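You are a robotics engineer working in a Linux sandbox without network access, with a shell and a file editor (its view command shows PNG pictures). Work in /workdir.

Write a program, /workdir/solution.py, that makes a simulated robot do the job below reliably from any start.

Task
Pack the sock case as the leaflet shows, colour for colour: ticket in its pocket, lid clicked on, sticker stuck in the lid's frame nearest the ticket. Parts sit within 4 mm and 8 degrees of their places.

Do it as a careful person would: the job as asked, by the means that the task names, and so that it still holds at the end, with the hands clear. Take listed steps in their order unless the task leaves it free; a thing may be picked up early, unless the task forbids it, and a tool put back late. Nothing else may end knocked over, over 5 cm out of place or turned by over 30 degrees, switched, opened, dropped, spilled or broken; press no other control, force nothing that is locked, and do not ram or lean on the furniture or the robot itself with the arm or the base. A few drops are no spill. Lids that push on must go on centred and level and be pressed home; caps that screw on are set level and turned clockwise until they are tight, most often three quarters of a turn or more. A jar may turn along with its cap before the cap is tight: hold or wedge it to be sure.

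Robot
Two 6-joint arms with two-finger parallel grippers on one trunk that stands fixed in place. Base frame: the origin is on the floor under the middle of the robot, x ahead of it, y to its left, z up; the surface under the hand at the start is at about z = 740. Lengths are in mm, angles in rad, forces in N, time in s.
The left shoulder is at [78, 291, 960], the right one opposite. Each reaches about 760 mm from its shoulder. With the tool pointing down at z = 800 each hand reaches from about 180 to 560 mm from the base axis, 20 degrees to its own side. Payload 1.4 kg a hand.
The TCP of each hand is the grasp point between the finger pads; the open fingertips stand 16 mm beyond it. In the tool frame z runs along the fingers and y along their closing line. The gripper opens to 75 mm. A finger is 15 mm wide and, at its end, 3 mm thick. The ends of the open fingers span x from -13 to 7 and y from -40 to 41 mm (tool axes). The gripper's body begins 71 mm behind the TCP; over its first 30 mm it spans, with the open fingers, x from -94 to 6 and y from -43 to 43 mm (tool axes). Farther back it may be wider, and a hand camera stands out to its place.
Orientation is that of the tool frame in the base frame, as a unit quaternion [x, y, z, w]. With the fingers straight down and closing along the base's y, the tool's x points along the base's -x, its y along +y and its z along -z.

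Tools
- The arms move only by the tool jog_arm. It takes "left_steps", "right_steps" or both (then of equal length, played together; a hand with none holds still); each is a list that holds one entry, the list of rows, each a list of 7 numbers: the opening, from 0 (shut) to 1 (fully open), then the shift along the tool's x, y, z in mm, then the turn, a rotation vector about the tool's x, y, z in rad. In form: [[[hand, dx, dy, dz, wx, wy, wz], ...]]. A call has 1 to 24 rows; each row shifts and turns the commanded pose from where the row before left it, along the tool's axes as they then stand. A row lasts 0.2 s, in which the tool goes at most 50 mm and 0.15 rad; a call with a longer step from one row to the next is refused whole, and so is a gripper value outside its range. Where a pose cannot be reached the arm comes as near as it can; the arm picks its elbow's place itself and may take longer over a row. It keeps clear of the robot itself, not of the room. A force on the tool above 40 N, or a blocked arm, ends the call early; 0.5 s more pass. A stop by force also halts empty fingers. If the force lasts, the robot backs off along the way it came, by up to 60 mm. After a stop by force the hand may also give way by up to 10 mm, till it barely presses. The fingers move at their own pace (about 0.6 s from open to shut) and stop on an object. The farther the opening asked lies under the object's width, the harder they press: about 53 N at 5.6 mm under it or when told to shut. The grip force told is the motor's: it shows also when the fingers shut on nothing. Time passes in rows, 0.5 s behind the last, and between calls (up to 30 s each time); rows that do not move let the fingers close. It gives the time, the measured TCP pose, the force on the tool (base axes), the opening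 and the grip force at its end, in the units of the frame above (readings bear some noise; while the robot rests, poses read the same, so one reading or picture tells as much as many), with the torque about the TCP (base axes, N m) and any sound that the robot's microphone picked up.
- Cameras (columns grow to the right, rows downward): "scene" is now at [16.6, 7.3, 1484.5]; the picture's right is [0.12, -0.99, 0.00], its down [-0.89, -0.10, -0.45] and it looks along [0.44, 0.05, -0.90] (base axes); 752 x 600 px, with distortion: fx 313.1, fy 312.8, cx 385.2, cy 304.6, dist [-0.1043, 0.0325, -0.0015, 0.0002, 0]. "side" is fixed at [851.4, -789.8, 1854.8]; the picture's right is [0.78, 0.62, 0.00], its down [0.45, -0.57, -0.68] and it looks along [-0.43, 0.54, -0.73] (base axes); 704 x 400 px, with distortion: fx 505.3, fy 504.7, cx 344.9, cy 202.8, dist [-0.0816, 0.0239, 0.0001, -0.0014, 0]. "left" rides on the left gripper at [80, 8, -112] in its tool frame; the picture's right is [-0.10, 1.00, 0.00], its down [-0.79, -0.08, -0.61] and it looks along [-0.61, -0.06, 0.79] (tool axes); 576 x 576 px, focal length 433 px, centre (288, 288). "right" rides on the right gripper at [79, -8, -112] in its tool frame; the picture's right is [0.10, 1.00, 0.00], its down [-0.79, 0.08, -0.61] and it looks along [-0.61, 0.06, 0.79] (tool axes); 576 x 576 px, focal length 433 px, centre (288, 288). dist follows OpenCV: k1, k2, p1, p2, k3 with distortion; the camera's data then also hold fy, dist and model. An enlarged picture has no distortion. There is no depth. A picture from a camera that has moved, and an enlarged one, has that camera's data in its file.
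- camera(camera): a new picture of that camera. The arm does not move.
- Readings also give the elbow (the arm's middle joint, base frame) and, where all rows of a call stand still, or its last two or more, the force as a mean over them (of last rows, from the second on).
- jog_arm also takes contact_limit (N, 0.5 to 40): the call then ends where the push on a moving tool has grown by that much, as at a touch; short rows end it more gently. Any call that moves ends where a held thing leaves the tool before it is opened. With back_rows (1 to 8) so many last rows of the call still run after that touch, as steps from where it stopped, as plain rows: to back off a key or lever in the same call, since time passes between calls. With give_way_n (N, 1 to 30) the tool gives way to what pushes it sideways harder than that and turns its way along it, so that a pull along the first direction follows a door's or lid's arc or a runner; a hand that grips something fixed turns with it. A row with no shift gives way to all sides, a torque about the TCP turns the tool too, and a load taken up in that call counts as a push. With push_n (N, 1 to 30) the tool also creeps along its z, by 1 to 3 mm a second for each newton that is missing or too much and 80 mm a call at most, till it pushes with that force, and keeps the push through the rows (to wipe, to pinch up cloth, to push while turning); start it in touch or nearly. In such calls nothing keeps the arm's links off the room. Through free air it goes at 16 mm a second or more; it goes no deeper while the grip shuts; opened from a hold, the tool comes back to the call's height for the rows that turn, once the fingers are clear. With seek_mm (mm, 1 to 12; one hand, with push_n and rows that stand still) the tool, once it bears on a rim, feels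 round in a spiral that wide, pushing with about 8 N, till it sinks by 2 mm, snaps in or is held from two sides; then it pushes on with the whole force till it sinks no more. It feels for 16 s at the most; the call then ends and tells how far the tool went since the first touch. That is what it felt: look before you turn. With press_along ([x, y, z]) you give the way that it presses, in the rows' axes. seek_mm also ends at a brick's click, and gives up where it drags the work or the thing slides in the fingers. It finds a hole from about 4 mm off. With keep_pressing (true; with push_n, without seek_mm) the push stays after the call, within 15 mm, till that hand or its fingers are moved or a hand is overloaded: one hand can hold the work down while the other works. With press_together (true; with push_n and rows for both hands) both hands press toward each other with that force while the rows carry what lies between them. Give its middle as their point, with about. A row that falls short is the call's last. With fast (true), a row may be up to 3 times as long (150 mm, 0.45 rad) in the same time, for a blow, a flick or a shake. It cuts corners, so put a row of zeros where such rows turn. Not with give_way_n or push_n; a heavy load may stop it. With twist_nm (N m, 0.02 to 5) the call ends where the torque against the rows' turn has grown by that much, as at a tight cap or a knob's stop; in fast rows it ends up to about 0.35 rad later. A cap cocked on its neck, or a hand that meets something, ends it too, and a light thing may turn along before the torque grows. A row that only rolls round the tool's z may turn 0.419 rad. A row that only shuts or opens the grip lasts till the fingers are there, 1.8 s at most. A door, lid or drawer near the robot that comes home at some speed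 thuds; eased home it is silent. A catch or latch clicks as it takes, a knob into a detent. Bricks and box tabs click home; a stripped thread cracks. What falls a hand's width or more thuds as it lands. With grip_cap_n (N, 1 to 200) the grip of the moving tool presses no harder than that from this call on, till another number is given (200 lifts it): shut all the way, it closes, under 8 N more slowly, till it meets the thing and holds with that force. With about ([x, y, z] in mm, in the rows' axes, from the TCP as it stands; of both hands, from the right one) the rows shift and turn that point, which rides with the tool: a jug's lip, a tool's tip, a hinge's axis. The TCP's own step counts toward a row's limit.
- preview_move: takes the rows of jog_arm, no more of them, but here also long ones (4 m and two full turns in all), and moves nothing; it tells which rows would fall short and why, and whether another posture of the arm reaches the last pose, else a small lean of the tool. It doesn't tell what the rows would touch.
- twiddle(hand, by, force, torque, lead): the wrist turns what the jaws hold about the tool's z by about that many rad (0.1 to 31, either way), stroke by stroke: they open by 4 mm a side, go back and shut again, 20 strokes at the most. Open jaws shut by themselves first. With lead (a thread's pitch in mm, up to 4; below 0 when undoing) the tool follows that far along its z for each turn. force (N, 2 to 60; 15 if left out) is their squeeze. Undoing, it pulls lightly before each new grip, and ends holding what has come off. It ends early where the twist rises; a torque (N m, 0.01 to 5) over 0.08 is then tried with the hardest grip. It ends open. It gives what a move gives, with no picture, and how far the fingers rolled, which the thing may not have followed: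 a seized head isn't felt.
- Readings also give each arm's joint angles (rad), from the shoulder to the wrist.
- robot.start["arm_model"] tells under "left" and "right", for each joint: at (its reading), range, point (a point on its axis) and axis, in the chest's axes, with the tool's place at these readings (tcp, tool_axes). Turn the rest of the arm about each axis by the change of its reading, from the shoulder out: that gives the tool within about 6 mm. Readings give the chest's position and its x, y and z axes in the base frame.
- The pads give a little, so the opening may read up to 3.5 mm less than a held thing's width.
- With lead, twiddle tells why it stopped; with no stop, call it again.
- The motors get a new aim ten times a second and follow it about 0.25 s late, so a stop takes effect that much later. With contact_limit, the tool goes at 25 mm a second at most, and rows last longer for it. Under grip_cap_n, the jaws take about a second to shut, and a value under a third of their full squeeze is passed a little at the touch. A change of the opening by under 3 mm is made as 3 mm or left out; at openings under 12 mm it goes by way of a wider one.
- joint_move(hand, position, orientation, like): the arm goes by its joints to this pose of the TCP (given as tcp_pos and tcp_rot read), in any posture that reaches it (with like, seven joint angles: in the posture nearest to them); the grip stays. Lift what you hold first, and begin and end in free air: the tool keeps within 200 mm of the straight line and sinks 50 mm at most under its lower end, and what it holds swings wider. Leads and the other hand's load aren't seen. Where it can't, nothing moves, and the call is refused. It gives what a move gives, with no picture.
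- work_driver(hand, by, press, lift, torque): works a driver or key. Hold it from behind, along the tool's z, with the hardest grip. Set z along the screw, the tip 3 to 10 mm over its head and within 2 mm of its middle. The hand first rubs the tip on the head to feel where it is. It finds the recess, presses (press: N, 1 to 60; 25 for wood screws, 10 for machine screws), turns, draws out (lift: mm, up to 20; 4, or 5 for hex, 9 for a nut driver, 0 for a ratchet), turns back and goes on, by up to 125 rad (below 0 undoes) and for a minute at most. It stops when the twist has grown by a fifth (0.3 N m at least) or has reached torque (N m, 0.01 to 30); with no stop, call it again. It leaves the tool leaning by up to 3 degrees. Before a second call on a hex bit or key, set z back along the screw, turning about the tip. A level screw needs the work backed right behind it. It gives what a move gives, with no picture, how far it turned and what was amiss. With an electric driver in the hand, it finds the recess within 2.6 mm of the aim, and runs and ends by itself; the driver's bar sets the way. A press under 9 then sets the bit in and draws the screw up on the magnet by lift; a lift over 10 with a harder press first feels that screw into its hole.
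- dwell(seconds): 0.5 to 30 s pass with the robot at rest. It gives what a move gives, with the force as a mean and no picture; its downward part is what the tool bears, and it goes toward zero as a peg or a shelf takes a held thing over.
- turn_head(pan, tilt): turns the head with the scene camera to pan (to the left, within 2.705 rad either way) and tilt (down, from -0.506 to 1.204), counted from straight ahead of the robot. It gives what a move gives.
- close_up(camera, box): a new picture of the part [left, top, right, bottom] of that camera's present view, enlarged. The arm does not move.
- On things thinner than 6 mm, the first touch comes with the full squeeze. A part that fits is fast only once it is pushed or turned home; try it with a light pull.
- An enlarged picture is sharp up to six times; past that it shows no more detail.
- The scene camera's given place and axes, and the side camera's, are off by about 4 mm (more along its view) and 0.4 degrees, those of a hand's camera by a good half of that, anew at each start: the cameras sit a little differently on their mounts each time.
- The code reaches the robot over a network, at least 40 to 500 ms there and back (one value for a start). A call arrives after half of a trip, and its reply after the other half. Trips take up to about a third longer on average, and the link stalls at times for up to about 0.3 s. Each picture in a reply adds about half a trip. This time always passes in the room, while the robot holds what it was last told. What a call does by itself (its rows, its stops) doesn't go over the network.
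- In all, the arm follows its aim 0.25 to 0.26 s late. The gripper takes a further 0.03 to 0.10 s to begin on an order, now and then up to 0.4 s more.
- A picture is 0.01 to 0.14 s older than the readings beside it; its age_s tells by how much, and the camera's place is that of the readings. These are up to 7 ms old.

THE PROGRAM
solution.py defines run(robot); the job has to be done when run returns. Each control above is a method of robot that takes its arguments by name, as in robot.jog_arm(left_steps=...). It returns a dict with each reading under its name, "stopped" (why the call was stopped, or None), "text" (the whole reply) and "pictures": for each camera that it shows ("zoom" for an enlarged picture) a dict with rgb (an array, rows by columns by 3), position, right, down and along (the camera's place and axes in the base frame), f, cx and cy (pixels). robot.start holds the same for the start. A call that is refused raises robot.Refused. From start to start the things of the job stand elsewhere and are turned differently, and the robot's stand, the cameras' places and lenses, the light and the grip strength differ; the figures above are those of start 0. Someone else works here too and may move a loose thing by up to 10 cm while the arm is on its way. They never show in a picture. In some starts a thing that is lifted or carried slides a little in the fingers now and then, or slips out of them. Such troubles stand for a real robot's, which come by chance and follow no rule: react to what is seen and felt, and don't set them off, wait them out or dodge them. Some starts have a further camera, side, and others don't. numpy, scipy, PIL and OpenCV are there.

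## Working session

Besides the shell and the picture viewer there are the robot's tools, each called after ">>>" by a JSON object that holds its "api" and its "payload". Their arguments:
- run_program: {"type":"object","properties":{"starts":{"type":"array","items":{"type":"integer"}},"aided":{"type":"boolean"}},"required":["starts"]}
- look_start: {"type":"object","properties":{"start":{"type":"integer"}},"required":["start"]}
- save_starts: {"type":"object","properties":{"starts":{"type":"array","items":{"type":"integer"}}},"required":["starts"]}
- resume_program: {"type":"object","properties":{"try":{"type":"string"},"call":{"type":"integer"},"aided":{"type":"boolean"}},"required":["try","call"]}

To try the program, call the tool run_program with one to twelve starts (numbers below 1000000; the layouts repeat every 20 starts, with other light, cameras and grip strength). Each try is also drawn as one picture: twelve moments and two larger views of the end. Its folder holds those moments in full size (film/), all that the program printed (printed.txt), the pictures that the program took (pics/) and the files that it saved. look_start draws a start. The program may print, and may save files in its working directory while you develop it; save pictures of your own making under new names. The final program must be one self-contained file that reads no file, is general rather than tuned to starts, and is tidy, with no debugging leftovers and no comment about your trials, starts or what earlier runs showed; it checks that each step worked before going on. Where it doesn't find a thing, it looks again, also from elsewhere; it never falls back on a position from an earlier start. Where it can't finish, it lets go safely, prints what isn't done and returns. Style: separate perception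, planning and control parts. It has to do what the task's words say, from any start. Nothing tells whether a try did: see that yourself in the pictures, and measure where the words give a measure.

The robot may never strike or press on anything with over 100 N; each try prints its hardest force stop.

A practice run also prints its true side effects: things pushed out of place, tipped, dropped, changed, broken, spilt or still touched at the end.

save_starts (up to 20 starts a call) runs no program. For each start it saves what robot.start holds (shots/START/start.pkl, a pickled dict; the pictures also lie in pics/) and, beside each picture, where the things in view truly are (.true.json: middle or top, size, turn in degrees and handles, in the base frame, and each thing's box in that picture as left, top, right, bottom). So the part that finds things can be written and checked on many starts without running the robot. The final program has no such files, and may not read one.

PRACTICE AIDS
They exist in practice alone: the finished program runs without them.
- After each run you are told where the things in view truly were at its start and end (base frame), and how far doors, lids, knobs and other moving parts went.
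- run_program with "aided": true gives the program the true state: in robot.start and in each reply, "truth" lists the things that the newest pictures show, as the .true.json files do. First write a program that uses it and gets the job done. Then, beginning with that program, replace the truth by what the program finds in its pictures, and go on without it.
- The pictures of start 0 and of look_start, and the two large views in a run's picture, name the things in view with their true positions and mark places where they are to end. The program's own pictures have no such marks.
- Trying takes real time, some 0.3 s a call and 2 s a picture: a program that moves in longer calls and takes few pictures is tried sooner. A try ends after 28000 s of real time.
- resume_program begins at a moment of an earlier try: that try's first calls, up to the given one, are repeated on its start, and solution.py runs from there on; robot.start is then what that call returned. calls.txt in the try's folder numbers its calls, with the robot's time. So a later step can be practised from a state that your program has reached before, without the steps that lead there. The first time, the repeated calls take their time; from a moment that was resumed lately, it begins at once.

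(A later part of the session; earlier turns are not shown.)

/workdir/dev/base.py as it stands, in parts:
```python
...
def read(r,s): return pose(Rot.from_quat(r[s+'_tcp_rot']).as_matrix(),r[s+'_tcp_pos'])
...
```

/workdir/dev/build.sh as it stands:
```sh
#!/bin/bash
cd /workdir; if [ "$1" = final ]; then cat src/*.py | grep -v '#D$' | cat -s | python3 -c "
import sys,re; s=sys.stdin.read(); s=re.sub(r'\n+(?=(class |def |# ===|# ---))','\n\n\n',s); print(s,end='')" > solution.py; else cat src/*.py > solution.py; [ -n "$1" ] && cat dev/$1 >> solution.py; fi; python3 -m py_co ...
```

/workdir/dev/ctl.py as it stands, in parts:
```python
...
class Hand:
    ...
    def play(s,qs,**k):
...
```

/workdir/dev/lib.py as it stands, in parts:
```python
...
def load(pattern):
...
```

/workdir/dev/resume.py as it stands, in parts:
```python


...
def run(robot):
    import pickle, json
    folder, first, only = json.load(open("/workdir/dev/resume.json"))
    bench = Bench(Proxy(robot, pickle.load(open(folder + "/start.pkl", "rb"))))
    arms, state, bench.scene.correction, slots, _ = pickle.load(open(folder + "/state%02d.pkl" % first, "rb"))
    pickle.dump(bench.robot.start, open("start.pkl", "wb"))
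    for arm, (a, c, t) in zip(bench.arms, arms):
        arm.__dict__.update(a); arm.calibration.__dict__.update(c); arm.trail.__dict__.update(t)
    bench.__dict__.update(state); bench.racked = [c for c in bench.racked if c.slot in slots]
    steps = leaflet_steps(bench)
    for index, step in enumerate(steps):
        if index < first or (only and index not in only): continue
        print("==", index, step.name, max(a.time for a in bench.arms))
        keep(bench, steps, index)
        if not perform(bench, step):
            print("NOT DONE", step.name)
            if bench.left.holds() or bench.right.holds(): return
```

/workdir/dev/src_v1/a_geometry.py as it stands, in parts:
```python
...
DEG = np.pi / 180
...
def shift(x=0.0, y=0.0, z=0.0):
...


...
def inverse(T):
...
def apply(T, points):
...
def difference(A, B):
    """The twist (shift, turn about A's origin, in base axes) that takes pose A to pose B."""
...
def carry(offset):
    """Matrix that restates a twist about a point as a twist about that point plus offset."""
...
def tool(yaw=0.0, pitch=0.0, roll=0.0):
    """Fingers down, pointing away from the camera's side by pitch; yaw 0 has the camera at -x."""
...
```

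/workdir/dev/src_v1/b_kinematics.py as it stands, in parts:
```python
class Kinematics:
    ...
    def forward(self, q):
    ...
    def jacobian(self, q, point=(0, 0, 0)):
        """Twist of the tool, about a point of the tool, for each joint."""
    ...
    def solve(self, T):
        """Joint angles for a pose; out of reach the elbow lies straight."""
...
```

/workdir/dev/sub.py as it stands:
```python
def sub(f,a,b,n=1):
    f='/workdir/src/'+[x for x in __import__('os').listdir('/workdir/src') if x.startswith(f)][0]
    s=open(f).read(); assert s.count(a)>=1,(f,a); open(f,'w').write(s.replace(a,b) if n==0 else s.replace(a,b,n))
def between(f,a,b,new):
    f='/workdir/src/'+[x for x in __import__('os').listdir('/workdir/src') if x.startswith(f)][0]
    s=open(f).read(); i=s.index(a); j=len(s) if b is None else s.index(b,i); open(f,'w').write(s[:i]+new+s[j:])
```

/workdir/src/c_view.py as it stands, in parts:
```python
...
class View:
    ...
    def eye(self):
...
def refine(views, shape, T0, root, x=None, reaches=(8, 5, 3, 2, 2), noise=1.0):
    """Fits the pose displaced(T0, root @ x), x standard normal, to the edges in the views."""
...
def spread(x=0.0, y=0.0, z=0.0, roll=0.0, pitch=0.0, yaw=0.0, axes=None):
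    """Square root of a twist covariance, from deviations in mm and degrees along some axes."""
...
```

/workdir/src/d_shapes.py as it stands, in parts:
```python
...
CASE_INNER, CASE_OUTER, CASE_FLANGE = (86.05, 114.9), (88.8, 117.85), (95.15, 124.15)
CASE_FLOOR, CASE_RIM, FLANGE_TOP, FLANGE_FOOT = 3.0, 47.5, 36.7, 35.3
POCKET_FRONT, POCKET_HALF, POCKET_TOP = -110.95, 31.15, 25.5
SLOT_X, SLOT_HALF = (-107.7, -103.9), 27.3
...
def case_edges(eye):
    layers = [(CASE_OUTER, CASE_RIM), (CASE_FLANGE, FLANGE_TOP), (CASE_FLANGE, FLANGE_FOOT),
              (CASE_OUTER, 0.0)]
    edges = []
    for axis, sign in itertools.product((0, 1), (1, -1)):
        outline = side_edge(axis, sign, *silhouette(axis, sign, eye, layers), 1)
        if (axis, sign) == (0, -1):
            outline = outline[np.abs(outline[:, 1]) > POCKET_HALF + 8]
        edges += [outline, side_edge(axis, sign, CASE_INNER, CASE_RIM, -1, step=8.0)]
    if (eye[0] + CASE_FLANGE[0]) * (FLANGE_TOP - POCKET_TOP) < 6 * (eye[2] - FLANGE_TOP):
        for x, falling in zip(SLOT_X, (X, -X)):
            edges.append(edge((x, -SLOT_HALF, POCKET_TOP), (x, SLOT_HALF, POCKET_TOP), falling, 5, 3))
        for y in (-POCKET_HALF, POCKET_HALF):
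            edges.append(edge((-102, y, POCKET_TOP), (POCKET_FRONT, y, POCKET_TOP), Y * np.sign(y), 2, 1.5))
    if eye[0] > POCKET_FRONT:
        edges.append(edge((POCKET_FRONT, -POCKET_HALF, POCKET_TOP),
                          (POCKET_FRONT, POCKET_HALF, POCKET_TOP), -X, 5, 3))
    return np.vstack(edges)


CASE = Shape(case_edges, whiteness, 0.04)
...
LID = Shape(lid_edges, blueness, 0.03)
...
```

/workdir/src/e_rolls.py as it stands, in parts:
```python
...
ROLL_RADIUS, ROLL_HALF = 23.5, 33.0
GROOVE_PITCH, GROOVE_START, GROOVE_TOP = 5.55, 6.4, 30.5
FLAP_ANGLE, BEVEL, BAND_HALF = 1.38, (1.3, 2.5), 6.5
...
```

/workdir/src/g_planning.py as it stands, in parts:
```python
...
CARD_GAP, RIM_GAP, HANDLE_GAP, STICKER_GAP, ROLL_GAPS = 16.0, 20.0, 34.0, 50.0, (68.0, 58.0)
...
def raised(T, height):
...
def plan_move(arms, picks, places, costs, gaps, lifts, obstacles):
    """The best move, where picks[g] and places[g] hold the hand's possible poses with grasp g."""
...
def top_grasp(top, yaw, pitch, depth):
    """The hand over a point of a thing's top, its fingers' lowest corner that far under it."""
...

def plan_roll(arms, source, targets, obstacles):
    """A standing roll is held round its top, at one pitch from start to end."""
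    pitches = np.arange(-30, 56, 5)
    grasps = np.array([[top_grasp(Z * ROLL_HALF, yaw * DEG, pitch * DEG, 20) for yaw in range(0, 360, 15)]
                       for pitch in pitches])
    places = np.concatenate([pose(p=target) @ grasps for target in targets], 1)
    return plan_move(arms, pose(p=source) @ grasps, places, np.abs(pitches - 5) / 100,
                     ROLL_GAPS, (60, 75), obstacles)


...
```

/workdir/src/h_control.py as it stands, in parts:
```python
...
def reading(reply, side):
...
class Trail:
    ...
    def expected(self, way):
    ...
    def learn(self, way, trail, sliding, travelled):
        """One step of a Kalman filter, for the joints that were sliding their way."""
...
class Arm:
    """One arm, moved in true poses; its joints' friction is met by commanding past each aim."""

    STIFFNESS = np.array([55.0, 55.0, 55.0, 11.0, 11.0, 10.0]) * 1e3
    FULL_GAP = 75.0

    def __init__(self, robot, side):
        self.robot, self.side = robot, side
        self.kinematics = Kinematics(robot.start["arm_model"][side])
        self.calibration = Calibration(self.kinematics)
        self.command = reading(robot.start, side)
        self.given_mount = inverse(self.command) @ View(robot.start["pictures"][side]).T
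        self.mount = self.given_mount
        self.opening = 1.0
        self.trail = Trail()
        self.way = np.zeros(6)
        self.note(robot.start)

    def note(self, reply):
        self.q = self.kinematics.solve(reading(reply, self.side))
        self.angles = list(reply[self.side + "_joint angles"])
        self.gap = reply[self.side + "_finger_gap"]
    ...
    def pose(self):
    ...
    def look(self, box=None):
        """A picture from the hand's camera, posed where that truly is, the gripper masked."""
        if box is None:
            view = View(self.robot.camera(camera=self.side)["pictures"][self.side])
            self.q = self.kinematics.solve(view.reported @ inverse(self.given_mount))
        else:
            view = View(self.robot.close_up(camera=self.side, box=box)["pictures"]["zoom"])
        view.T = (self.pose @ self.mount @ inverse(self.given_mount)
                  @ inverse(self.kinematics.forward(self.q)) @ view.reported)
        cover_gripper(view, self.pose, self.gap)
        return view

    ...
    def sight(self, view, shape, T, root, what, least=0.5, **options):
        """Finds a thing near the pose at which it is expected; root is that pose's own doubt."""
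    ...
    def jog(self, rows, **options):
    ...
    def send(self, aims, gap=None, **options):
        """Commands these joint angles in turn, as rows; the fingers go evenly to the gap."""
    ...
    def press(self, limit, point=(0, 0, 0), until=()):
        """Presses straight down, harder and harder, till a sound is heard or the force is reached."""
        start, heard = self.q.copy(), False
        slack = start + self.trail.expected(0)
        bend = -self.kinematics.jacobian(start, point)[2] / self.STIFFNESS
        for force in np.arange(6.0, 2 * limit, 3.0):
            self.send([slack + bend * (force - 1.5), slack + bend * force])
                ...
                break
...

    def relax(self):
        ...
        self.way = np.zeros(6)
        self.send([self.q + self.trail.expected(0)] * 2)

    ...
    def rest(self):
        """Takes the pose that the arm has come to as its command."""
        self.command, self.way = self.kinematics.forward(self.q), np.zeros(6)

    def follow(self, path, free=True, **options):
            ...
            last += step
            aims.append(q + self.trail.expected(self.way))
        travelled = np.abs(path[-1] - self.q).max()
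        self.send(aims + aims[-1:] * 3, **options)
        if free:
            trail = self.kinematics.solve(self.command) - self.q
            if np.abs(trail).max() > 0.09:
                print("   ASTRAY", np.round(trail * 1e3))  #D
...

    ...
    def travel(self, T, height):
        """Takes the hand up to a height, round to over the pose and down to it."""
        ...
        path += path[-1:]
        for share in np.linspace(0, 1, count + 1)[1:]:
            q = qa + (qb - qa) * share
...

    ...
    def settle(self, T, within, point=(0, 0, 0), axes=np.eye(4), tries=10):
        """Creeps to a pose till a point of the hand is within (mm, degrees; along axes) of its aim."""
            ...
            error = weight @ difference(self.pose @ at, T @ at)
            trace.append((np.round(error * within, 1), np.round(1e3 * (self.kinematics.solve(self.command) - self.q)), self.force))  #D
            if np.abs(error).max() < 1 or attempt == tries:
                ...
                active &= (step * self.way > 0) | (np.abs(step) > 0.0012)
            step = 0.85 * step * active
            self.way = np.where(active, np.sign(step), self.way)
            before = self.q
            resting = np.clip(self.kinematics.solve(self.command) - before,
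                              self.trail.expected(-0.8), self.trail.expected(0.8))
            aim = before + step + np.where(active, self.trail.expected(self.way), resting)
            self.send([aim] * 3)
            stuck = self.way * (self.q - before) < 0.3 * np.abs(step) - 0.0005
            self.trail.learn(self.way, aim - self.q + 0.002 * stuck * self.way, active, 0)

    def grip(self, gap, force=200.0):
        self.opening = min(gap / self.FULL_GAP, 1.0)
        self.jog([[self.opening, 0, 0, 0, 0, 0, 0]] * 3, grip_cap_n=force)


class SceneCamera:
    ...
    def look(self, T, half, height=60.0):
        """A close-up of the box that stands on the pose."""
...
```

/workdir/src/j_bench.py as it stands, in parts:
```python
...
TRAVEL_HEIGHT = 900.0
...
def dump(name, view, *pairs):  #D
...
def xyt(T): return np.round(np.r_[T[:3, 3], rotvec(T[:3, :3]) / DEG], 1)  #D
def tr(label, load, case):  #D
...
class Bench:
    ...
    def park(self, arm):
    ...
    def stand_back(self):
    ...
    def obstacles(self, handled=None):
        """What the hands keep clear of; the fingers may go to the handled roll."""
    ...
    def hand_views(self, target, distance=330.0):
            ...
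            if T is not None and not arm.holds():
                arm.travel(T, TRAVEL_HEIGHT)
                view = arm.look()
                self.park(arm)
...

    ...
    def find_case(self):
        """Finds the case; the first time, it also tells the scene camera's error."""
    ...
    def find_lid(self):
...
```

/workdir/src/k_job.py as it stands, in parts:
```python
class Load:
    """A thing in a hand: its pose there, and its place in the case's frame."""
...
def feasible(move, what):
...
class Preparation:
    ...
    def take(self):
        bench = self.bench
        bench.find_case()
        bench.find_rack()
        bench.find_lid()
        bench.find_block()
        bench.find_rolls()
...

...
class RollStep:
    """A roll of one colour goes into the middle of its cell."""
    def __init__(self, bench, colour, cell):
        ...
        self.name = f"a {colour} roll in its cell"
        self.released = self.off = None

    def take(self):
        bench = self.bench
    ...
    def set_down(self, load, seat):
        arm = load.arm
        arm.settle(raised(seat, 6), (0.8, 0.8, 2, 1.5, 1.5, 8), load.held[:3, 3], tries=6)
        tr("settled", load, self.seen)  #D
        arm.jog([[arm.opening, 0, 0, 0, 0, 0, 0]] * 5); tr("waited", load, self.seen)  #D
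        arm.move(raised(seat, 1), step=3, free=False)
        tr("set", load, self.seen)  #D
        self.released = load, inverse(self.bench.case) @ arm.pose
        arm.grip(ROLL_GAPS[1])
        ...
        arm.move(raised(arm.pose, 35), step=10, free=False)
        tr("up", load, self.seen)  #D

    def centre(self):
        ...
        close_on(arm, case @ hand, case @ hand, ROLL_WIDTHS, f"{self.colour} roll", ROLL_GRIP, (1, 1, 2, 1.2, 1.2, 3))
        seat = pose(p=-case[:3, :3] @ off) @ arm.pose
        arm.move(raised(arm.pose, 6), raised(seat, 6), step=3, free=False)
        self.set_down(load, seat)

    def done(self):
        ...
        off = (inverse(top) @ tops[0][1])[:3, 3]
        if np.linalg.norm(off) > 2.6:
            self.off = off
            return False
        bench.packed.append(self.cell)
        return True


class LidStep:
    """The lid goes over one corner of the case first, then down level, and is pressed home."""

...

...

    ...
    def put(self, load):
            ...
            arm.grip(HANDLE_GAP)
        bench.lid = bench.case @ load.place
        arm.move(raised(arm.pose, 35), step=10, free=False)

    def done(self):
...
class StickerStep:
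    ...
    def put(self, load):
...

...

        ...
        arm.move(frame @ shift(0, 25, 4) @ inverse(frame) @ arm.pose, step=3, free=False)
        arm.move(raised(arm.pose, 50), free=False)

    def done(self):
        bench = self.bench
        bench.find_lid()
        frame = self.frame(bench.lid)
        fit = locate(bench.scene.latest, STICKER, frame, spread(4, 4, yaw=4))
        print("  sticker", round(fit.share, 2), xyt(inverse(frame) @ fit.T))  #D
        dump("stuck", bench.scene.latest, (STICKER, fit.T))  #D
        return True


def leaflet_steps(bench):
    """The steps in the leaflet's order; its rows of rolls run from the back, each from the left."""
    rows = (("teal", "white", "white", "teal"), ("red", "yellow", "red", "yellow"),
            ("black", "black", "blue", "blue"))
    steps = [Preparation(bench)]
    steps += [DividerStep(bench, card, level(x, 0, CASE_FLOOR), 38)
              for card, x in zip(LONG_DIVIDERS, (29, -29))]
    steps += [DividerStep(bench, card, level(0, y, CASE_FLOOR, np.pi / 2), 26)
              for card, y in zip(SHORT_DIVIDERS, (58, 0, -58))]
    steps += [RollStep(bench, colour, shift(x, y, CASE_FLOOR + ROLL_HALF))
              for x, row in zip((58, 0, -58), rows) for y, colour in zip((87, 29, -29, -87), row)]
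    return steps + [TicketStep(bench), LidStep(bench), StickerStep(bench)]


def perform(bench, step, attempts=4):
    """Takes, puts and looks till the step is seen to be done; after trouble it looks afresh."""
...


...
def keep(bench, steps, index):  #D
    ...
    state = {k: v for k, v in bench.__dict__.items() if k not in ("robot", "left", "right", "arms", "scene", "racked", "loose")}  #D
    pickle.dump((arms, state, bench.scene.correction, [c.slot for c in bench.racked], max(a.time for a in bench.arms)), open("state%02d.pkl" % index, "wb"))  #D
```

>>> {"api": "resume_program", "payload": {"try": "019_start0", "call": 211}}

```text
start 0: the program ran to its end; ended at 662 s after 113 calls; force stops 0; side effects: none; picture: runs/022_start0/film.png
truly, at the start (base frame, mm): long divider middle [346.0, -310.0, 774.0], turned -90.0 degrees; long divider middle [321.0, -310.0, 774.0], turned -90.0 degrees; short divider middle [296.0, -310.0, 774.0], turned -90.0 degrees; short divider middle [271.0, -310.0, 774.0], turned -90.0 degrees; short divider middle [246.0, -310.0, 774.0], turned -90.0 degrees; pink ticket middle [221.0, -310.0, 786.0], turned -90.0 degrees; teal rolled face cloth middle [297.0, 288.0, 782.0], turned -4.0 degrees; white rolled face cloth middle [447.0, 164.0, 782.0], turned -164.0 degrees; white rolled face cloth middle [499.0, 368.0, 782.0], turned 179.0 degrees; teal rolled face cloth middle [321.0, 367.0, 782.0], turned -179.0 degrees; red sock roll middle [415.0, 246.0, 782.0], turned 98.0 degrees; yellow sock roll middle [540.0, 285.0, 782.0], turned 10.0 degrees; red sock roll middle [415.0, 410.0, 782.0], turned -168.0 degrees; yellow sock roll middle [415.0, 328.0, 782.0], turned -121.0 degrees; black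 sock roll middle [258.0, 81.0, 782.0], turned 27.0 degrees; black sock roll middle [302.0, 176.0, 782.0], turned -7.0 degrees
truly, at the end (base frame, mm): long divider middle [485.0, -10.0, 774.0], turned 90.0 degrees; long divider middle [427.0, -10.0, 774.0], turned 90.0 degrees; short divider middle [457.0, 47.0, 774.0], turned 0.0 degrees; short divider middle [456.0, -11.0, 774.0], turned 0.0 degrees; short divider middle [456.0, -68.0, 774.0], turned 0.0 degrees; pink ticket middle [224.0, -310.0, 786.0], turned -90.0 degrees; teal rolled face cloth middle [297.0, 288.0, 782.0], turned -4.0 degrees; white rolled face cloth middle [447.0, 164.0, 782.0], turned -164.0 degrees; white rolled face cloth middle [499.0, 368.0, 782.0], turned 179.0 degrees; teal rolled face cloth middle [321.0, 367.0, 782.0], turned -179.0 degrees; red sock roll middle [415.0, 246.0, 782.0], turned 98.0 degrees; yellow sock roll middle [540.0, 285.0, 782.0], turned 10.0 degrees; red sock roll middle [415.0, 410.0, 782.0], turned -168.0 degrees; yellow sock roll middle [415.0, 328.0, 782.0], turned -121.0 degrees; black sock roll middle [258.0, 81.0, 782.0], turned 27.0 degrees; black sock roll middle [302.0, 176.0, 782.0], turned -7.0 degrees
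 -0.44 share 0.78
35 in 10 -1    cmd   -0.0 read    6.1 play  4.05 radial -0.58 share 0.74
35 in 4 1      cmd   35.0 read   31.1 play -1.55 radial -0.36 share 0.80
35 in 4 -1     cmd   -0.0 read    5.4 play  3.79 radial -0.38 share 0.73
35 in 1 1      cmd   35.0 read   34.5 play -1.47 radial -0.64 share 0.84
35 in 1 -1     cmd   -0.0 read    3.1 play  3.00 radial -0.38 share 0.74
slow +         cmd   35.0 read   26.6 play -1.68 radial -0.35 share 0.83
z -30          cmd   35.0 read   28.0 play -0.98 radial -0.83 share 0.77
z 30           cmd   35.0 read   28.8 play -1.35 radial -0.55 share 0.85
travel         cmd    0.0 read    1.8 play  1.65 radial -0.33 share 0.96
step 1         cmd    4.5 read    3.9 play -0.44 radial -0.33 share 0.95
step 1         cmd    9.0 read    6.8 play -3.26 radial -0.41 share 0.94
step 1         cmd   13.5 read    8.2 play -3.92 radial -0.41 share 0.95
step 1         cmd   18.0 read   11.8 play -4.74 radial -0.07 share 0.96
step 1         cmd   22.5 read   17.9 play -4.72 radial -0.07 share 0.96
step 1         cmd   27.0 read   21.5 play -4.43 radial -0.35 share 0.95
step 1         cmd   31.5 read   24.9 play -4.58 radial -0.19 share 0.96
step -1        cmd   27.0 read   24.6 play -4.07 radial -0.27 share 0.95
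step -1        cmd   22.5 read   21.6 play -1.11 radial -0.36 share 0.94
step -1        cmd   18.0 read   18.6 play  1.15 radial -0.48 share 0.96
step -1        cmd   13.5 read   16.7 play  1.21 radial -0.46 share 0.94
step -1        cmd    9.0 read   10.7 play  1.33 radial -0.38 share 0.96
step -1        cmd    4.5 read    7.3 play  1.73 radial -0.30 share 0.97
step -1        cmd   -0.0 read    1.1 play  1.41 radial -0.68 share 0.97
35 in 24 1     cmd   35.0 read   25.4 play -5.36 radial -0.11 share 0.95
35 in 24 -1    cmd   -0.0 read    2.0 play  1.63 radial -0.63 share 0.95
35 in 10 1     cmd   35.0 read   26.8 play -5.35 radial -0.12 share 0.95
35 in 10 -1    cmd   -0.0 read    3.9 play  1.58 radial -0.23 share 0.97
35 in 4 1      cmd   35.0 read   26.6 play -4.92 radial -0.06 share 0.96
35 in 4 -1     cmd   -0.0 read    1.5 play  1.56 radial -0.50 share 0.96
35 in 1 1      cmd   35.0 read   29.9 play -4.39 radial -0.18 share 0.96
35 in 1 -1     cmd   -0.0 read   -1.7 play  1.10 radial -0.62 share 0.97
slow +         cmd   35.0 read   27.2 play -4.72 radial -0.02 share 0.96
z -30          cmd   35.0 read   30.0 play -5.61 radial -1.15 share 0.97
z 30           cmd   35.0 read   28.7 play -4.08 radial -0.31 share 0.96
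```

```bash
cd /workdir; head -32 runs/022*/printed.txt
```

```text
travel         cmd    0.0 read    1.5 play -0.85 radial -0.53 share 0.74
step 1         cmd    4.5 read    2.7 play -2.03 radial -0.48 share 0.75
step 1         cmd    9.0 read    3.3 play -2.61 radial -0.47 share 0.75
step 1         cmd   13.5 read    8.0 play -3.18 radial -0.40 share 0.70
step 1         cmd   18.0 read   13.2 play -1.96 radial -0.28 share 0.72
step 1         cmd   22.5 read   16.9 play -3.42 radial -0.34 share 0.75
step 1         cmd   27.0 read   18.6 play -2.77 radial -0.42 share 0.69
step 1         cmd   31.5 read   22.6 play -2.64 radial -0.49 share 0.76
step -1        cmd   27.0 read   21.6 play -1.41 radial -0.46 share 0.71
step -1        cmd   22.5 read   20.1 play  0.01 radial -0.51 share 0.73
step -1        cmd   18.0 read   19.1 play  1.81 radial -0.61 share 0.76
step -1        cmd   13.5 read   17.3 play  3.54 radial -0.68 share 0.78
step -1        cmd    9.0 read   13.3 play  3.64 radial -0.38 share 0.72
step -1        cmd    4.5 read    8.2 play  3.92 radial -0.49 share 0.74
step -1        cmd   -0.0 read    3.6 play  4.23 radial -0.50 share 0.72
35 in 24 1     cmd   35.0 read   26.5 play -2.53 radial -0.60 share 0.83
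35 in 24 -1    cmd   -0.0 read    4.5 play  3.51 radial -0.50 share 0.75
35 in 10 1     cmd   35.0 read   29.0 play -2.63 radial -0.44 share 0.78
35 in 10 -1    cmd   -0.0 read    6.1 play  4.05 radial -0.58 share 0.74
35 in 4 1      cmd   35.0 read   31.1 play -1.55 radial -0.36 share 0.80
35 in 4 -1     cmd   -0.0 read    5.4 play  3.79 radial -0.38 share 0.73
35 in 1 1      cmd   35.0 read   34.5 play -1.47 radial -0.64 share 0.84
35 in 1 -1     cmd   -0.0 read    3.1 play  3.00 radial -0.38 share 0.74
slow +         cmd   35.0 read   26.6 play -1.68 radial -0.35 share 0.83
z -30          cmd   35.0 read   28.0 play -0.98 radial -0.83 share 0.77
z 30           cmd   35.0 read   28.8 play -1.35 radial -0.55 share 0.85
travel         cmd    0.0 read    1.8 play  1.65 radial -0.33 share 0.96
step 1         cmd    4.5 read    3.9 play -0.44 radial -0.33 share 0.95
step 1         cmd    9.0 read    6.8 play -3.26 radial -0.41 share 0.94
step 1         cmd   13.5 read    8.2 play -3.92 radial -0.41 share 0.95
step 1         cmd   18.0 read   11.8 play -4.74 radial -0.07 share 0.96
step 1         cmd   22.5 read   17.9 play -4.72 radial -0.07 share 0.96
```

```bash
cd /workdir/dev; cat > x1.py <<'E'

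exec(open('/workdir/dev/resume.py').read().split('    steps = leaflet')[0] + '    return bench\n')
restore = run
def run(robot):
    bench = restore(robot)
    for arm, yaw, pitch, at in ((bench.left, 150, 10, (-10, 10, 135)), (bench.left, -40, 10, (0, 0, 135)), (bench.right, 90, 5, (0, 20, 135))):
        T = pose(p=apply(bench.case, at)) @ tool((yaw + 180 * (yaw == 150)) * DEG, pitch * DEG)
        if yaw == -40: T = pose(p=apply(bench.case, at)) @ tool(-90 * DEG, 25 * DEG)
        arm.travel(T, TRAVEL_HEIGHT)
        print(arm.side, yaw, pitch, arm.q)
        def m():
            view = arm.look()
            root = -carry(bench.case[:3, 3] - arm.pose[:3, 3]) @ arm.kinematics.jacobian(arm.q) * 0.01
            f = refine([view], CASE, bench.case, root, reaches=(14, 10, 6, 4, 3, 2, 2))
            return view, f, root, arm.q
        def go(j, d, rows=4):
            c = arm.kinematics.solve(arm.command)
            arm.send([c + np.eye(6)[j] * d * 1e-3 * (k + 1) / rows for k in range(rows)] + [c + np.eye(6)[j] * d * 1e-3] * 3)
        for j in range(6):
            go(j, -45); out = []
            _, f0, _, q0 = m()
            for d in (90, -90, 45)[:2]:
                go(j, d); view, f, root, q = m()
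                g = refine([view], CASE, f0.T, root * np.where(np.arange(6) == j, 2, 0.06), reaches=(14, 10, 6, 4, 3, 2, 2))
                x = np.linalg.solve(root, difference(f0.T, g.T)) * 10
                out.append("read %6.1f play %5.1f (%.2f/%.2f) all %s" % ((q - q0)[j] * 1e3, x[j], g.share, f.share, np.round(np.linalg.solve(root, difference(f0.T, f.T)) * 10).astype(int)))
            go(j, 45)
            print(j, " | ".join(out))
    bench.stand_back()
E
python3 - <<'E'
s=open('/workdir/dev/x1.py').read()
s=s.replace("        arm.travel(T, TRAVEL_HEIGHT)\n","        if arm is bench.right: bench.park(bench.left)\n        arm.travel(T, TRAVEL_HEIGHT)\n")
open('/workdir/dev/x1.py','w').write(s)
E
./build.sh x1.py
```

```text
(no output)
```

>>> {"api": "resume_program", "payload": {"try": "019_start0", "call": 211}}

```text
start 0: the program crashed; ended at 627 s after 89 calls; force stops 0; side effects: none; picture: runs/023_start0/film.png
truly, at the start (base frame, mm): long divider middle [346.0, -310.0, 774.0], turned -90.0 degrees; long divider middle [321.0, -310.0, 774.0], turned -90.0 degrees; short divider middle [296.0, -310.0, 774.0], turned -90.0 degrees; short divider middle [271.0, -310.0, 774.0], turned -90.0 degrees; short divider middle [246.0, -310.0, 774.0], turned -90.0 degrees; pink ticket middle [221.0, -310.0, 786.0], turned -90.0 degrees; teal rolled face cloth middle [297.0, 288.0, 782.0], turned -4.0 degrees; white rolled face cloth middle [447.0, 164.0, 782.0], turned -164.0 degrees; white rolled face cloth middle [499.0, 368.0, 782.0], turned 179.0 degrees; teal rolled face cloth middle [321.0, 367.0, 782.0], turned -179.0 degrees; red sock roll middle [415.0, 246.0, 782.0], turned 98.0 degrees; yellow sock roll middle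 [540.0, 285.0, 782.0], turned 10.0 degrees; red sock roll middle [415.0, 410.0, 782.0], turned -168.0 degrees; yellow sock roll middle [415.0, 328.0, 782.0], turned -121.0 degrees; black sock roll middle [258.0, 81.0, 782.0], turned 27.0 degrees; black sock roll middle [302.0, 176.0, 782.0], turned -7.0 degrees
truly, at the end (base frame, mm): long divider middle [485.0, -10.0, 774.0], turned 90.0 degrees; long divider middle [427.0, -10.0, 774.0], turned 90.0 degrees; short divider middle [457.0, 47.0, 774.0], turned 0.0 degrees; short divider middle [456.0, -11.0, 774.0], turned 0.0 degrees; short divider middle [456.0, -68.0, 774.0], turned 0.0 degrees; pink ticket middle [224.0, -310.0, 786.0], turned -90.0 degrees; teal rolled face cloth middle [297.0, 288.0, 782.0], turned -4.0 degrees; white rolled face cloth middle [447.0, 164.0, 782.0], turned -164.0 degrees; white rolled face cloth middle [499.0, 368.0, 782.0], turned 179.0 degrees; teal rolled face cloth middle [321.0, 367.0, 782.0], turned -179.0 degrees; red sock roll middle [415.0, 246.0, 782.0], turned 98.0 degrees; yellow sock roll middle [540.0, 285.0, 782.0], turned 10.0 degrees; red sock roll middle [415.0, 410.0, 782.0], turned -168.0 degrees; yellow sock roll middle [415.0, 328.0, 782.0], turned -121.0 degrees; black sock roll middle [258.0, 81.0, 782.0], turned 27.0 degrees; black sock roll middle [302.0, 176.0, 782.0], turned -7.0 degrees
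left 150 10 [-0.66  0.98  0.78  1.22 -0.01 -0.15]
0 read   81.2 play  -5.0 (0.85/0.87) all [-2  0 -2  0  6  4] | read   -1.3 play  -0.1 (0.83/0.81) all [0 0 0 0 0 0]
1 read   39.9 play  -2.4 (0.84/0.86) all [ 0 -1 -2  1  0 -1] | read    1.6 play   0.0 (0.89/0.87) all [ 0  0 -1  1  0  0]
2 read   91.6 play  -0.0 (0.80/0.82) all [ 1  0  1 -1  0 -1] | read    5.9 play   0.6 (0.86/0.87) all [0 0 0 0 1 1]
3 read   69.5 play  -1.7 (0.85/0.84) all [-1  0  1 -2 -1 -2] | read   11.9 play  -0.5 (0.87/0.87) all [ 1  0 -1  0  1  1]
4 read   57.5 play  -6.1 (0.88/0.88) all [ 0  0 -1  1 -6  0] | read   -6.2 play  -0.4 (0.80/0.82) all [1 0 0 1 1 0]
5 read   72.2 play  -2.4 (0.85/0.83) all [ 0  0  0  0  0 -2] | read   -2.4 play  -1.1 (0.77/0.80) all [ 1  0  0  1  0 -1]
left -40 10 [-0.6   0.84  1.04  1.02  0.36  0.89]
0 read   81.1 play  -5.3 (0.83/0.83) all [-5  1 -1  0  2  2] | read   -1.7 play   0.3 (0.84/0.92) all [ 0  0  2 -2  0  1]
1 read   40.4 play  -3.0 (0.84/0.86) all [ 1 -3  1  0 -1  1] | read   -3.0 play  -0.3 (0.86/0.86) all [ 0  0  0  0 -1  1]
2 read   59.1 play  -1.8 (0.84/0.85) all [ 2 -1  1 -2  1  0] | read  -20.8 play  -0.1 (0.86/0.87) all [ 0  0  0  0  0 -1]
3 read   56.1 play  -1.6 (0.87/0.85) all [ 0  1  0 -1  0  0] | read    0.3 play  -0.2 (0.89/0.87) all [0 0 0 0 0 0]
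4 read   60.8 play  -4.7 (0.85/0.85) all [ 1  0  0  0 -3  1] | read   -2.9 play  -0.9 (0.84/0.85) all [0 0 0 0 0 0]
5 read   67.2 play  -0.0 (0.86/0.85) all [0 1 0 0 0 0] | read   -0.3 play   1.6 (0.85/0.84) all [0 0 0 0 0 0]
Traceback (most recent call last):
  File "solution.py", line 1945, in run
    arm.travel(T, TRAVEL_HEIGHT)
    ~~~~~~~~~~^^^^^^^^^^^^^^^^^^
  File "solution.py", line 1137, in travel
    self.follow(path + path[-1:] + self.line(end, T, 20.0))
    ~~~~~~~~~~~^^^^^^^^^^^^^^^^^^^^^^^^^^^^^^^^^^^^^^^^^^^^
  File "solution.py", line 1094, in follow
    raise Trouble(f"the {self.side} arm can't reach there")
<run_path>.Trouble: the right arm can't reach there
```

```bash
cd /workdir/dev; python3 - <<'E'
from sub import *
# heights
sub('d_','CASE_FLOOR, CASE_RIM, FLANGE_TOP, FLANGE_FOOT = 3.0, 47.5, 36.7, 35.3','CASE_FOOT, CASE_FLOOR, CASE_RIM, FLANGE_TOP, FLANGE_FOOT = 3.5, 4.0, 51.0, 40.2, 38.8')
sub('d_','-110.95, 31.15, 25.5','-110.95, 31.15, 29.0')
sub('d_','(CASE_OUTER, 0.0)]','(CASE_OUTER, CASE_FOOT)]')
sub('e_','5.55, 6.4, 30.5','5.55, 6.4, 32.5')
# play
sub('h_','''    FULL_GAP = 75.0
''','''    PLAY = np.array([2.9, 1.3, 0.5, 0.8, 2.7, 1.0]) * 1e-3
    FULL_GAP = 75.0
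''')
sub('h_','''"""One arm, moved in true poses; its joints' friction is met by commanding past each aim."""''',
'''"""One arm, moved in true poses; its joints' friction and play are met by commanding past each aim.

    motors holds the joints' readings, q the angles of the links, which lag them by the play.
    """''')
sub('h_','''        self.way = np.zeros(6)
        self.note(robot.start)

    def note(self, reply):
        self.q = self.kinematics.solve(reading(reply, self.side))
''','''        self.way, self.q = np.zeros(6), self.kinematics.solve(self.command)
        self.note(robot.start)

    def turn_to(self, T):
        self.motors = self.kinematics.solve(T)
        self.q = np.clip(self.q, self.motors - self.PLAY, self.motors + self.PLAY)

    def note(self, reply):
        self.turn_to(reading(reply, self.side))
''')
sub('h_','''            self.q = self.kinematics.solve(view.reported @ inverse(self.given_mount))''','''            self.turn_to(view.reported @ inverse(self.given_mount))''')
sub('h_','inverse(self.kinematics.forward(self.q)) @ view.reported','inverse(self.kinematics.forward(self.motors)) @ view.reported')
sub('h_','start, heard = self.q.copy(), False','start, heard = self.motors, False')
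sub('h_','self.send([self.q + self.trail.expected(0)] * 2)','self.send([self.motors + self.trail.expected(0)] * 2)')
sub('h_','self.command, self.way = self.kinematics.forward(self.q), np.zeros(6)','self.command, self.way = self.kinematics.forward(self.motors), np.zeros(6)')
sub('h_','aims.append(q + self.trail.expected(self.way))','aims.append(q + self.way * self.PLAY + self.trail.expected(self.way))')
sub('h_','''        if free:
            trail = self.kinematics.solve(self.command) - self.q
''','''        self.q = np.where(run > 0.015, self.motors - self.way * self.PLAY, self.q)
        if free:
            trail = self.kinematics.solve(self.command) - self.motors
''')
sub('h_','for share in np.linspace(0, 1, count + 1)[1:]:','for share in np.r_[1:count, count - np.array([0.55, 0.3, 0.17, 0.08, 0])] / count:')
sub('h_','np.round(1e3 * (self.kinematics.solve(self.command) - self.q))','np.round(1e3 * (self.kinematics.solve(self.command) - self.motors))')
between('h_','            step = 0.85 * step * active','    def grip(','''            self.way = np.where(active, np.sign(step), self.way)
            before = self.motors
            step = active * (self.q + 0.85 * step + self.way * self.PLAY - before)
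            resting = np.clip(self.kinematics.solve(self.command) - before,
                              self.trail.expected(-0.8), self.trail.expected(0.8))
            aim = before + step + np.where(active, self.trail.expected(self.way), resting)
            self.send([aim] * 3)
            stuck = self.way * (self.motors - before) < 0.3 * np.abs(step) - 0.0005
            self.trail.learn(self.way, aim - self.motors + 0.002 * stuck * self.way, active, 0)

''')
# rolls
sub('k_','''        arm.jog([[arm.opening, 0, 0, 0, 0, 0, 0]] * 5); tr("waited", load, self.seen)  #D
''','')
sub('k_','''        tr("up", load, self.seen)  #D
''','')
sub('k_','''        arm.settle(raised(seat, 6), (0.8, 0.8, 2, 1.5, 1.5, 8), load.held[:3, 3], tries=6)''','''        arm.settle(raised(seat, 3.5), (0.8, 0.8, 1.5, 1.5, 1.5, 8), load.held[:3, 3], tries=6)''')
sub('k_','''        arm.move(raised(seat, 1), step=3, free=False)
        tr("set", load, self.seen)  #D
''','')
sub('k_','''        arm.move(raised(arm.pose, 6), raised(seat, 6), step=3, free=False)
        self.set_down(load, seat)''','''        arm.move(raised(seat, 5), step=2, free=False)
        self.set_down(load, seat)''')
sub('k_','''        seat = pose(p=-case[:3, :3] @ off) @ arm.pose
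''','''        seat = pose(p=-case[:3, :3] @ off) @ arm.pose
        load.held = inverse(arm.pose) @ pose(p=case[:3, :3] @ off) @ self.seen @ load.place  #D
''')
sub('k_','''        self.released = load, inverse(self.bench.case) @ arm.pose''','''        self.released = load, inverse(self.bench.case) @ pose(p=Z * (seat - arm.pose)[2, 3]) @ arm.pose''')
sub('k_','''        bench = self.bench
        bench.find_case()
        view, top = bench.scene.latest''','''        bench = self.bench
        if self.released is None:
            return False
        bench.find_case()
        view, top = bench.scene.latest''')
sub('k_','''        if np.linalg.norm(off) > 2.6:
            self.off = off
            return False
        bench.packed.append(self.cell)
        return True''','''        bench.packed = [cell for cell in bench.packed if cell is not self.cell]
        if np.linalg.norm(off) > self.tolerance:
            self.off = off
            return False
        self.tolerance = 2.9
        bench.packed.append(self.cell)
        return True''')
sub('k_','''        self.released = self.off = None
''','''        self.released = self.off = None
        self.tolerance = 2.3
''')
sub('k_','''    steps += [RollStep(bench, colour, shift(x, y, CASE_FLOOR + ROLL_HALF))
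              for x, row in zip((58, 0, -58), rows) for y, colour in zip((87, 29, -29, -87), row)]
    return steps + [TicketStep''','''    rolls = [RollStep(bench, colour, shift(x, y, CASE_FLOOR + ROLL_HALF))
             for x, row in zip((58, 0, -58), rows) for y, colour in zip((87, 29, -29, -87), row)]
    return steps + rolls + [Recheck(bench, rolls), TicketStep''')
sub('k_','''class LidStep:''','''class Recheck:
    """Rolls that later ones have nudged are centred again."""

    name = "all rolls in the middle of their cells"

    def __init__(self, bench, steps):
        self.bench, self.steps, self.amiss = bench, steps, []

    def take(self):
        for step in self.amiss:
            perform(self.bench, step)

    def done(self):
        self.amiss = [step for step in self.steps if not step.done()]
        return not self.amiss


class LidStep:''')
sub('k_','def perform(bench, step, attempts=4):','def perform(bench, step, attempts=6):')
# sticker press
sub('g_','def plan_roll(','''def plan_press(arms, first, last, obstacles):
    """The shut fingertips go to two points and those between them, turned alike."""
    ways = list(itertools.product(range(0, 360, 15), range(0, 46, 5)))
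    picks, places = ([[top_grasp(point, yaw * DEG, pitch * DEG, 0)] for yaw, pitch in ways]
                     for point in (first, last))
    return plan_move(arms, picks, places, np.array(ways)[:, 1] / 100, (0, 0), (40, 40), obstacles)


def plan_roll(''')
sub('k_','''        arm.move(raised(arm.pose, 50), free=False)

''','''        arm.move(raised(arm.pose, 50), free=False)
        self.done()  #D
        self.press()

    def press(self):
        """Presses the sticker down with the shut fingertips, from its far end to its near one."""
        bench = self.bench
        bench.stand_back()
        ends = apply(self.frame(bench.lid), [(0, -27, 0), (0, 28, 0)])
        move = feasible(plan_press(bench.arms, *ends, bench.obstacles()), "fingertips onto the sticker")
        arm = move.arm
        arm.grip(0)
        arm.travel(raised(move.pick, 40), TRAVEL_HEIGHT)
        seen = arm.sight(arm.look(), LID, bench.lid, spread(1, 1, yaw=0.5), "lid", 0.3) @ inverse(bench.lid)
        for share in np.linspace(0, 1, 5):
            spot = seen @ pose(p=share * (ends[1] - ends[0])) @ move.pick
            arm.move(raised(spot, 9), step=8, free=False)
            arm.move(raised(spot, -13), step=4, free=False)
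            print("   pressed", xyt(inverse(spot) @ arm.pose)[:3], arm.force)  #D
            arm.move(raised(spot, 12), step=8, free=False)
        arm.move(raised(arm.pose, 30), free=False)
        arm.grip(CARD_GAP)

''')
sub('k_','''        bench = self.bench
        bench.find_lid()
        frame = self.frame(bench.lid)
        fit''','''        bench = self.bench
        bench.stand_back()  #D
        bench.find_lid()
        frame = self.frame(bench.lid)
        fit''')
sub('k_','''        bench.lid = bench.case @ load.place
''','''        bench.lid = bench.case @ load.place
        arm.look()  #D
''')
sub('k_','''    pickle.dump((arms, state,''','''    state["rolls"] = [(s.released and (s.released[0].arm.side, s.released[0].held, s.released[0].place, s.released[1]), getattr(s, "seen", None), s.tolerance) for s in steps[6:18]]  #D
    pickle.dump((arms, state,''')
s=open('resume.py').read()
s=s.replace("    for index, step in enumerate(steps):","""    for s, (r, seen, tol) in zip(steps[6:18], state.get("rolls", [])):
        s.seen, s.tolerance = seen, tol
        if r: s.released = Load(getattr(bench, r[0]), r[1], r[2]), r[3]
    bench.packed = [s.cell for s in steps[6:18] if any(np.allclose(c, s.cell) for c in bench.packed)]
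    for index, step in enumerate(steps):""")
open('resume.py','w').write(s)
E
./build.sh; grep -n "self.q\b" ../src/h_control.py | cut -c1-150
```

```text
56:        self.way, self.q = np.zeros(6), self.kinematics.solve(self.command)
61:        self.q = np.clip(self.q, self.motors - self.PLAY, self.motors + self.PLAY)
77:        return self.calibration.hand(self.q)
96:        return 1.3 * carry(point - self.pose[:3, 3]) @ self.calibration.doubt(self.q)
165:        if min(self.kinematics.room(np.array(path))) < min(0.0, self.kinematics.room(self.q)):
167:        last, run, aims = self.q.copy(), np.zeros(6), []
174:        travelled = np.abs(path[-1] - self.q).max()
176:        self.q = np.where(run > 0.015, self.motors - self.way * self.PLAY, self.q)
230:            J = weight @ self.kinematics.jacobian(self.q, point)
238:            step = active * (self.q + 0.85 * step + self.way * self.PLAY - before)
```

```bash
cd /workdir/dev; cat > tail.py <<'E'

_run, _print, _notes = run, print, []
def print(*a, **k):
    s = " ".join(map(str, a)); _print(s, flush=True)
    if s.startswith(("Working", "Not", "NOT")): _notes.append(s.replace("Working on ", "")[:110])
def run(robot):
    try: _run(robot)
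    finally: _print(" " * 2600 + "\n".join(_notes[:12]))
E
cat > build.sh <<'E'
#!/bin/bash
cd /workdir; if [ "$1" = final ]; then cat src/*.py | grep -v '#D$' | cat -s | python3 -c "
import sys,re; s=sys.stdin.read(); s=re.sub(r'\n+(?=(class |def |# ===.*\n# [A-Z]|# ---.*\n# [A-Z]))','\n\n\n',s); print(s.rstrip())" > solution.py; else cat src/*.py > solution.py; [ -n "$1" ] && cat dev/$1 >> solution.py; cat dev/tail.py >> solution.py; fi; python3 -m py_compile solution.py
E
./build.sh
```

```text
(no output)
```

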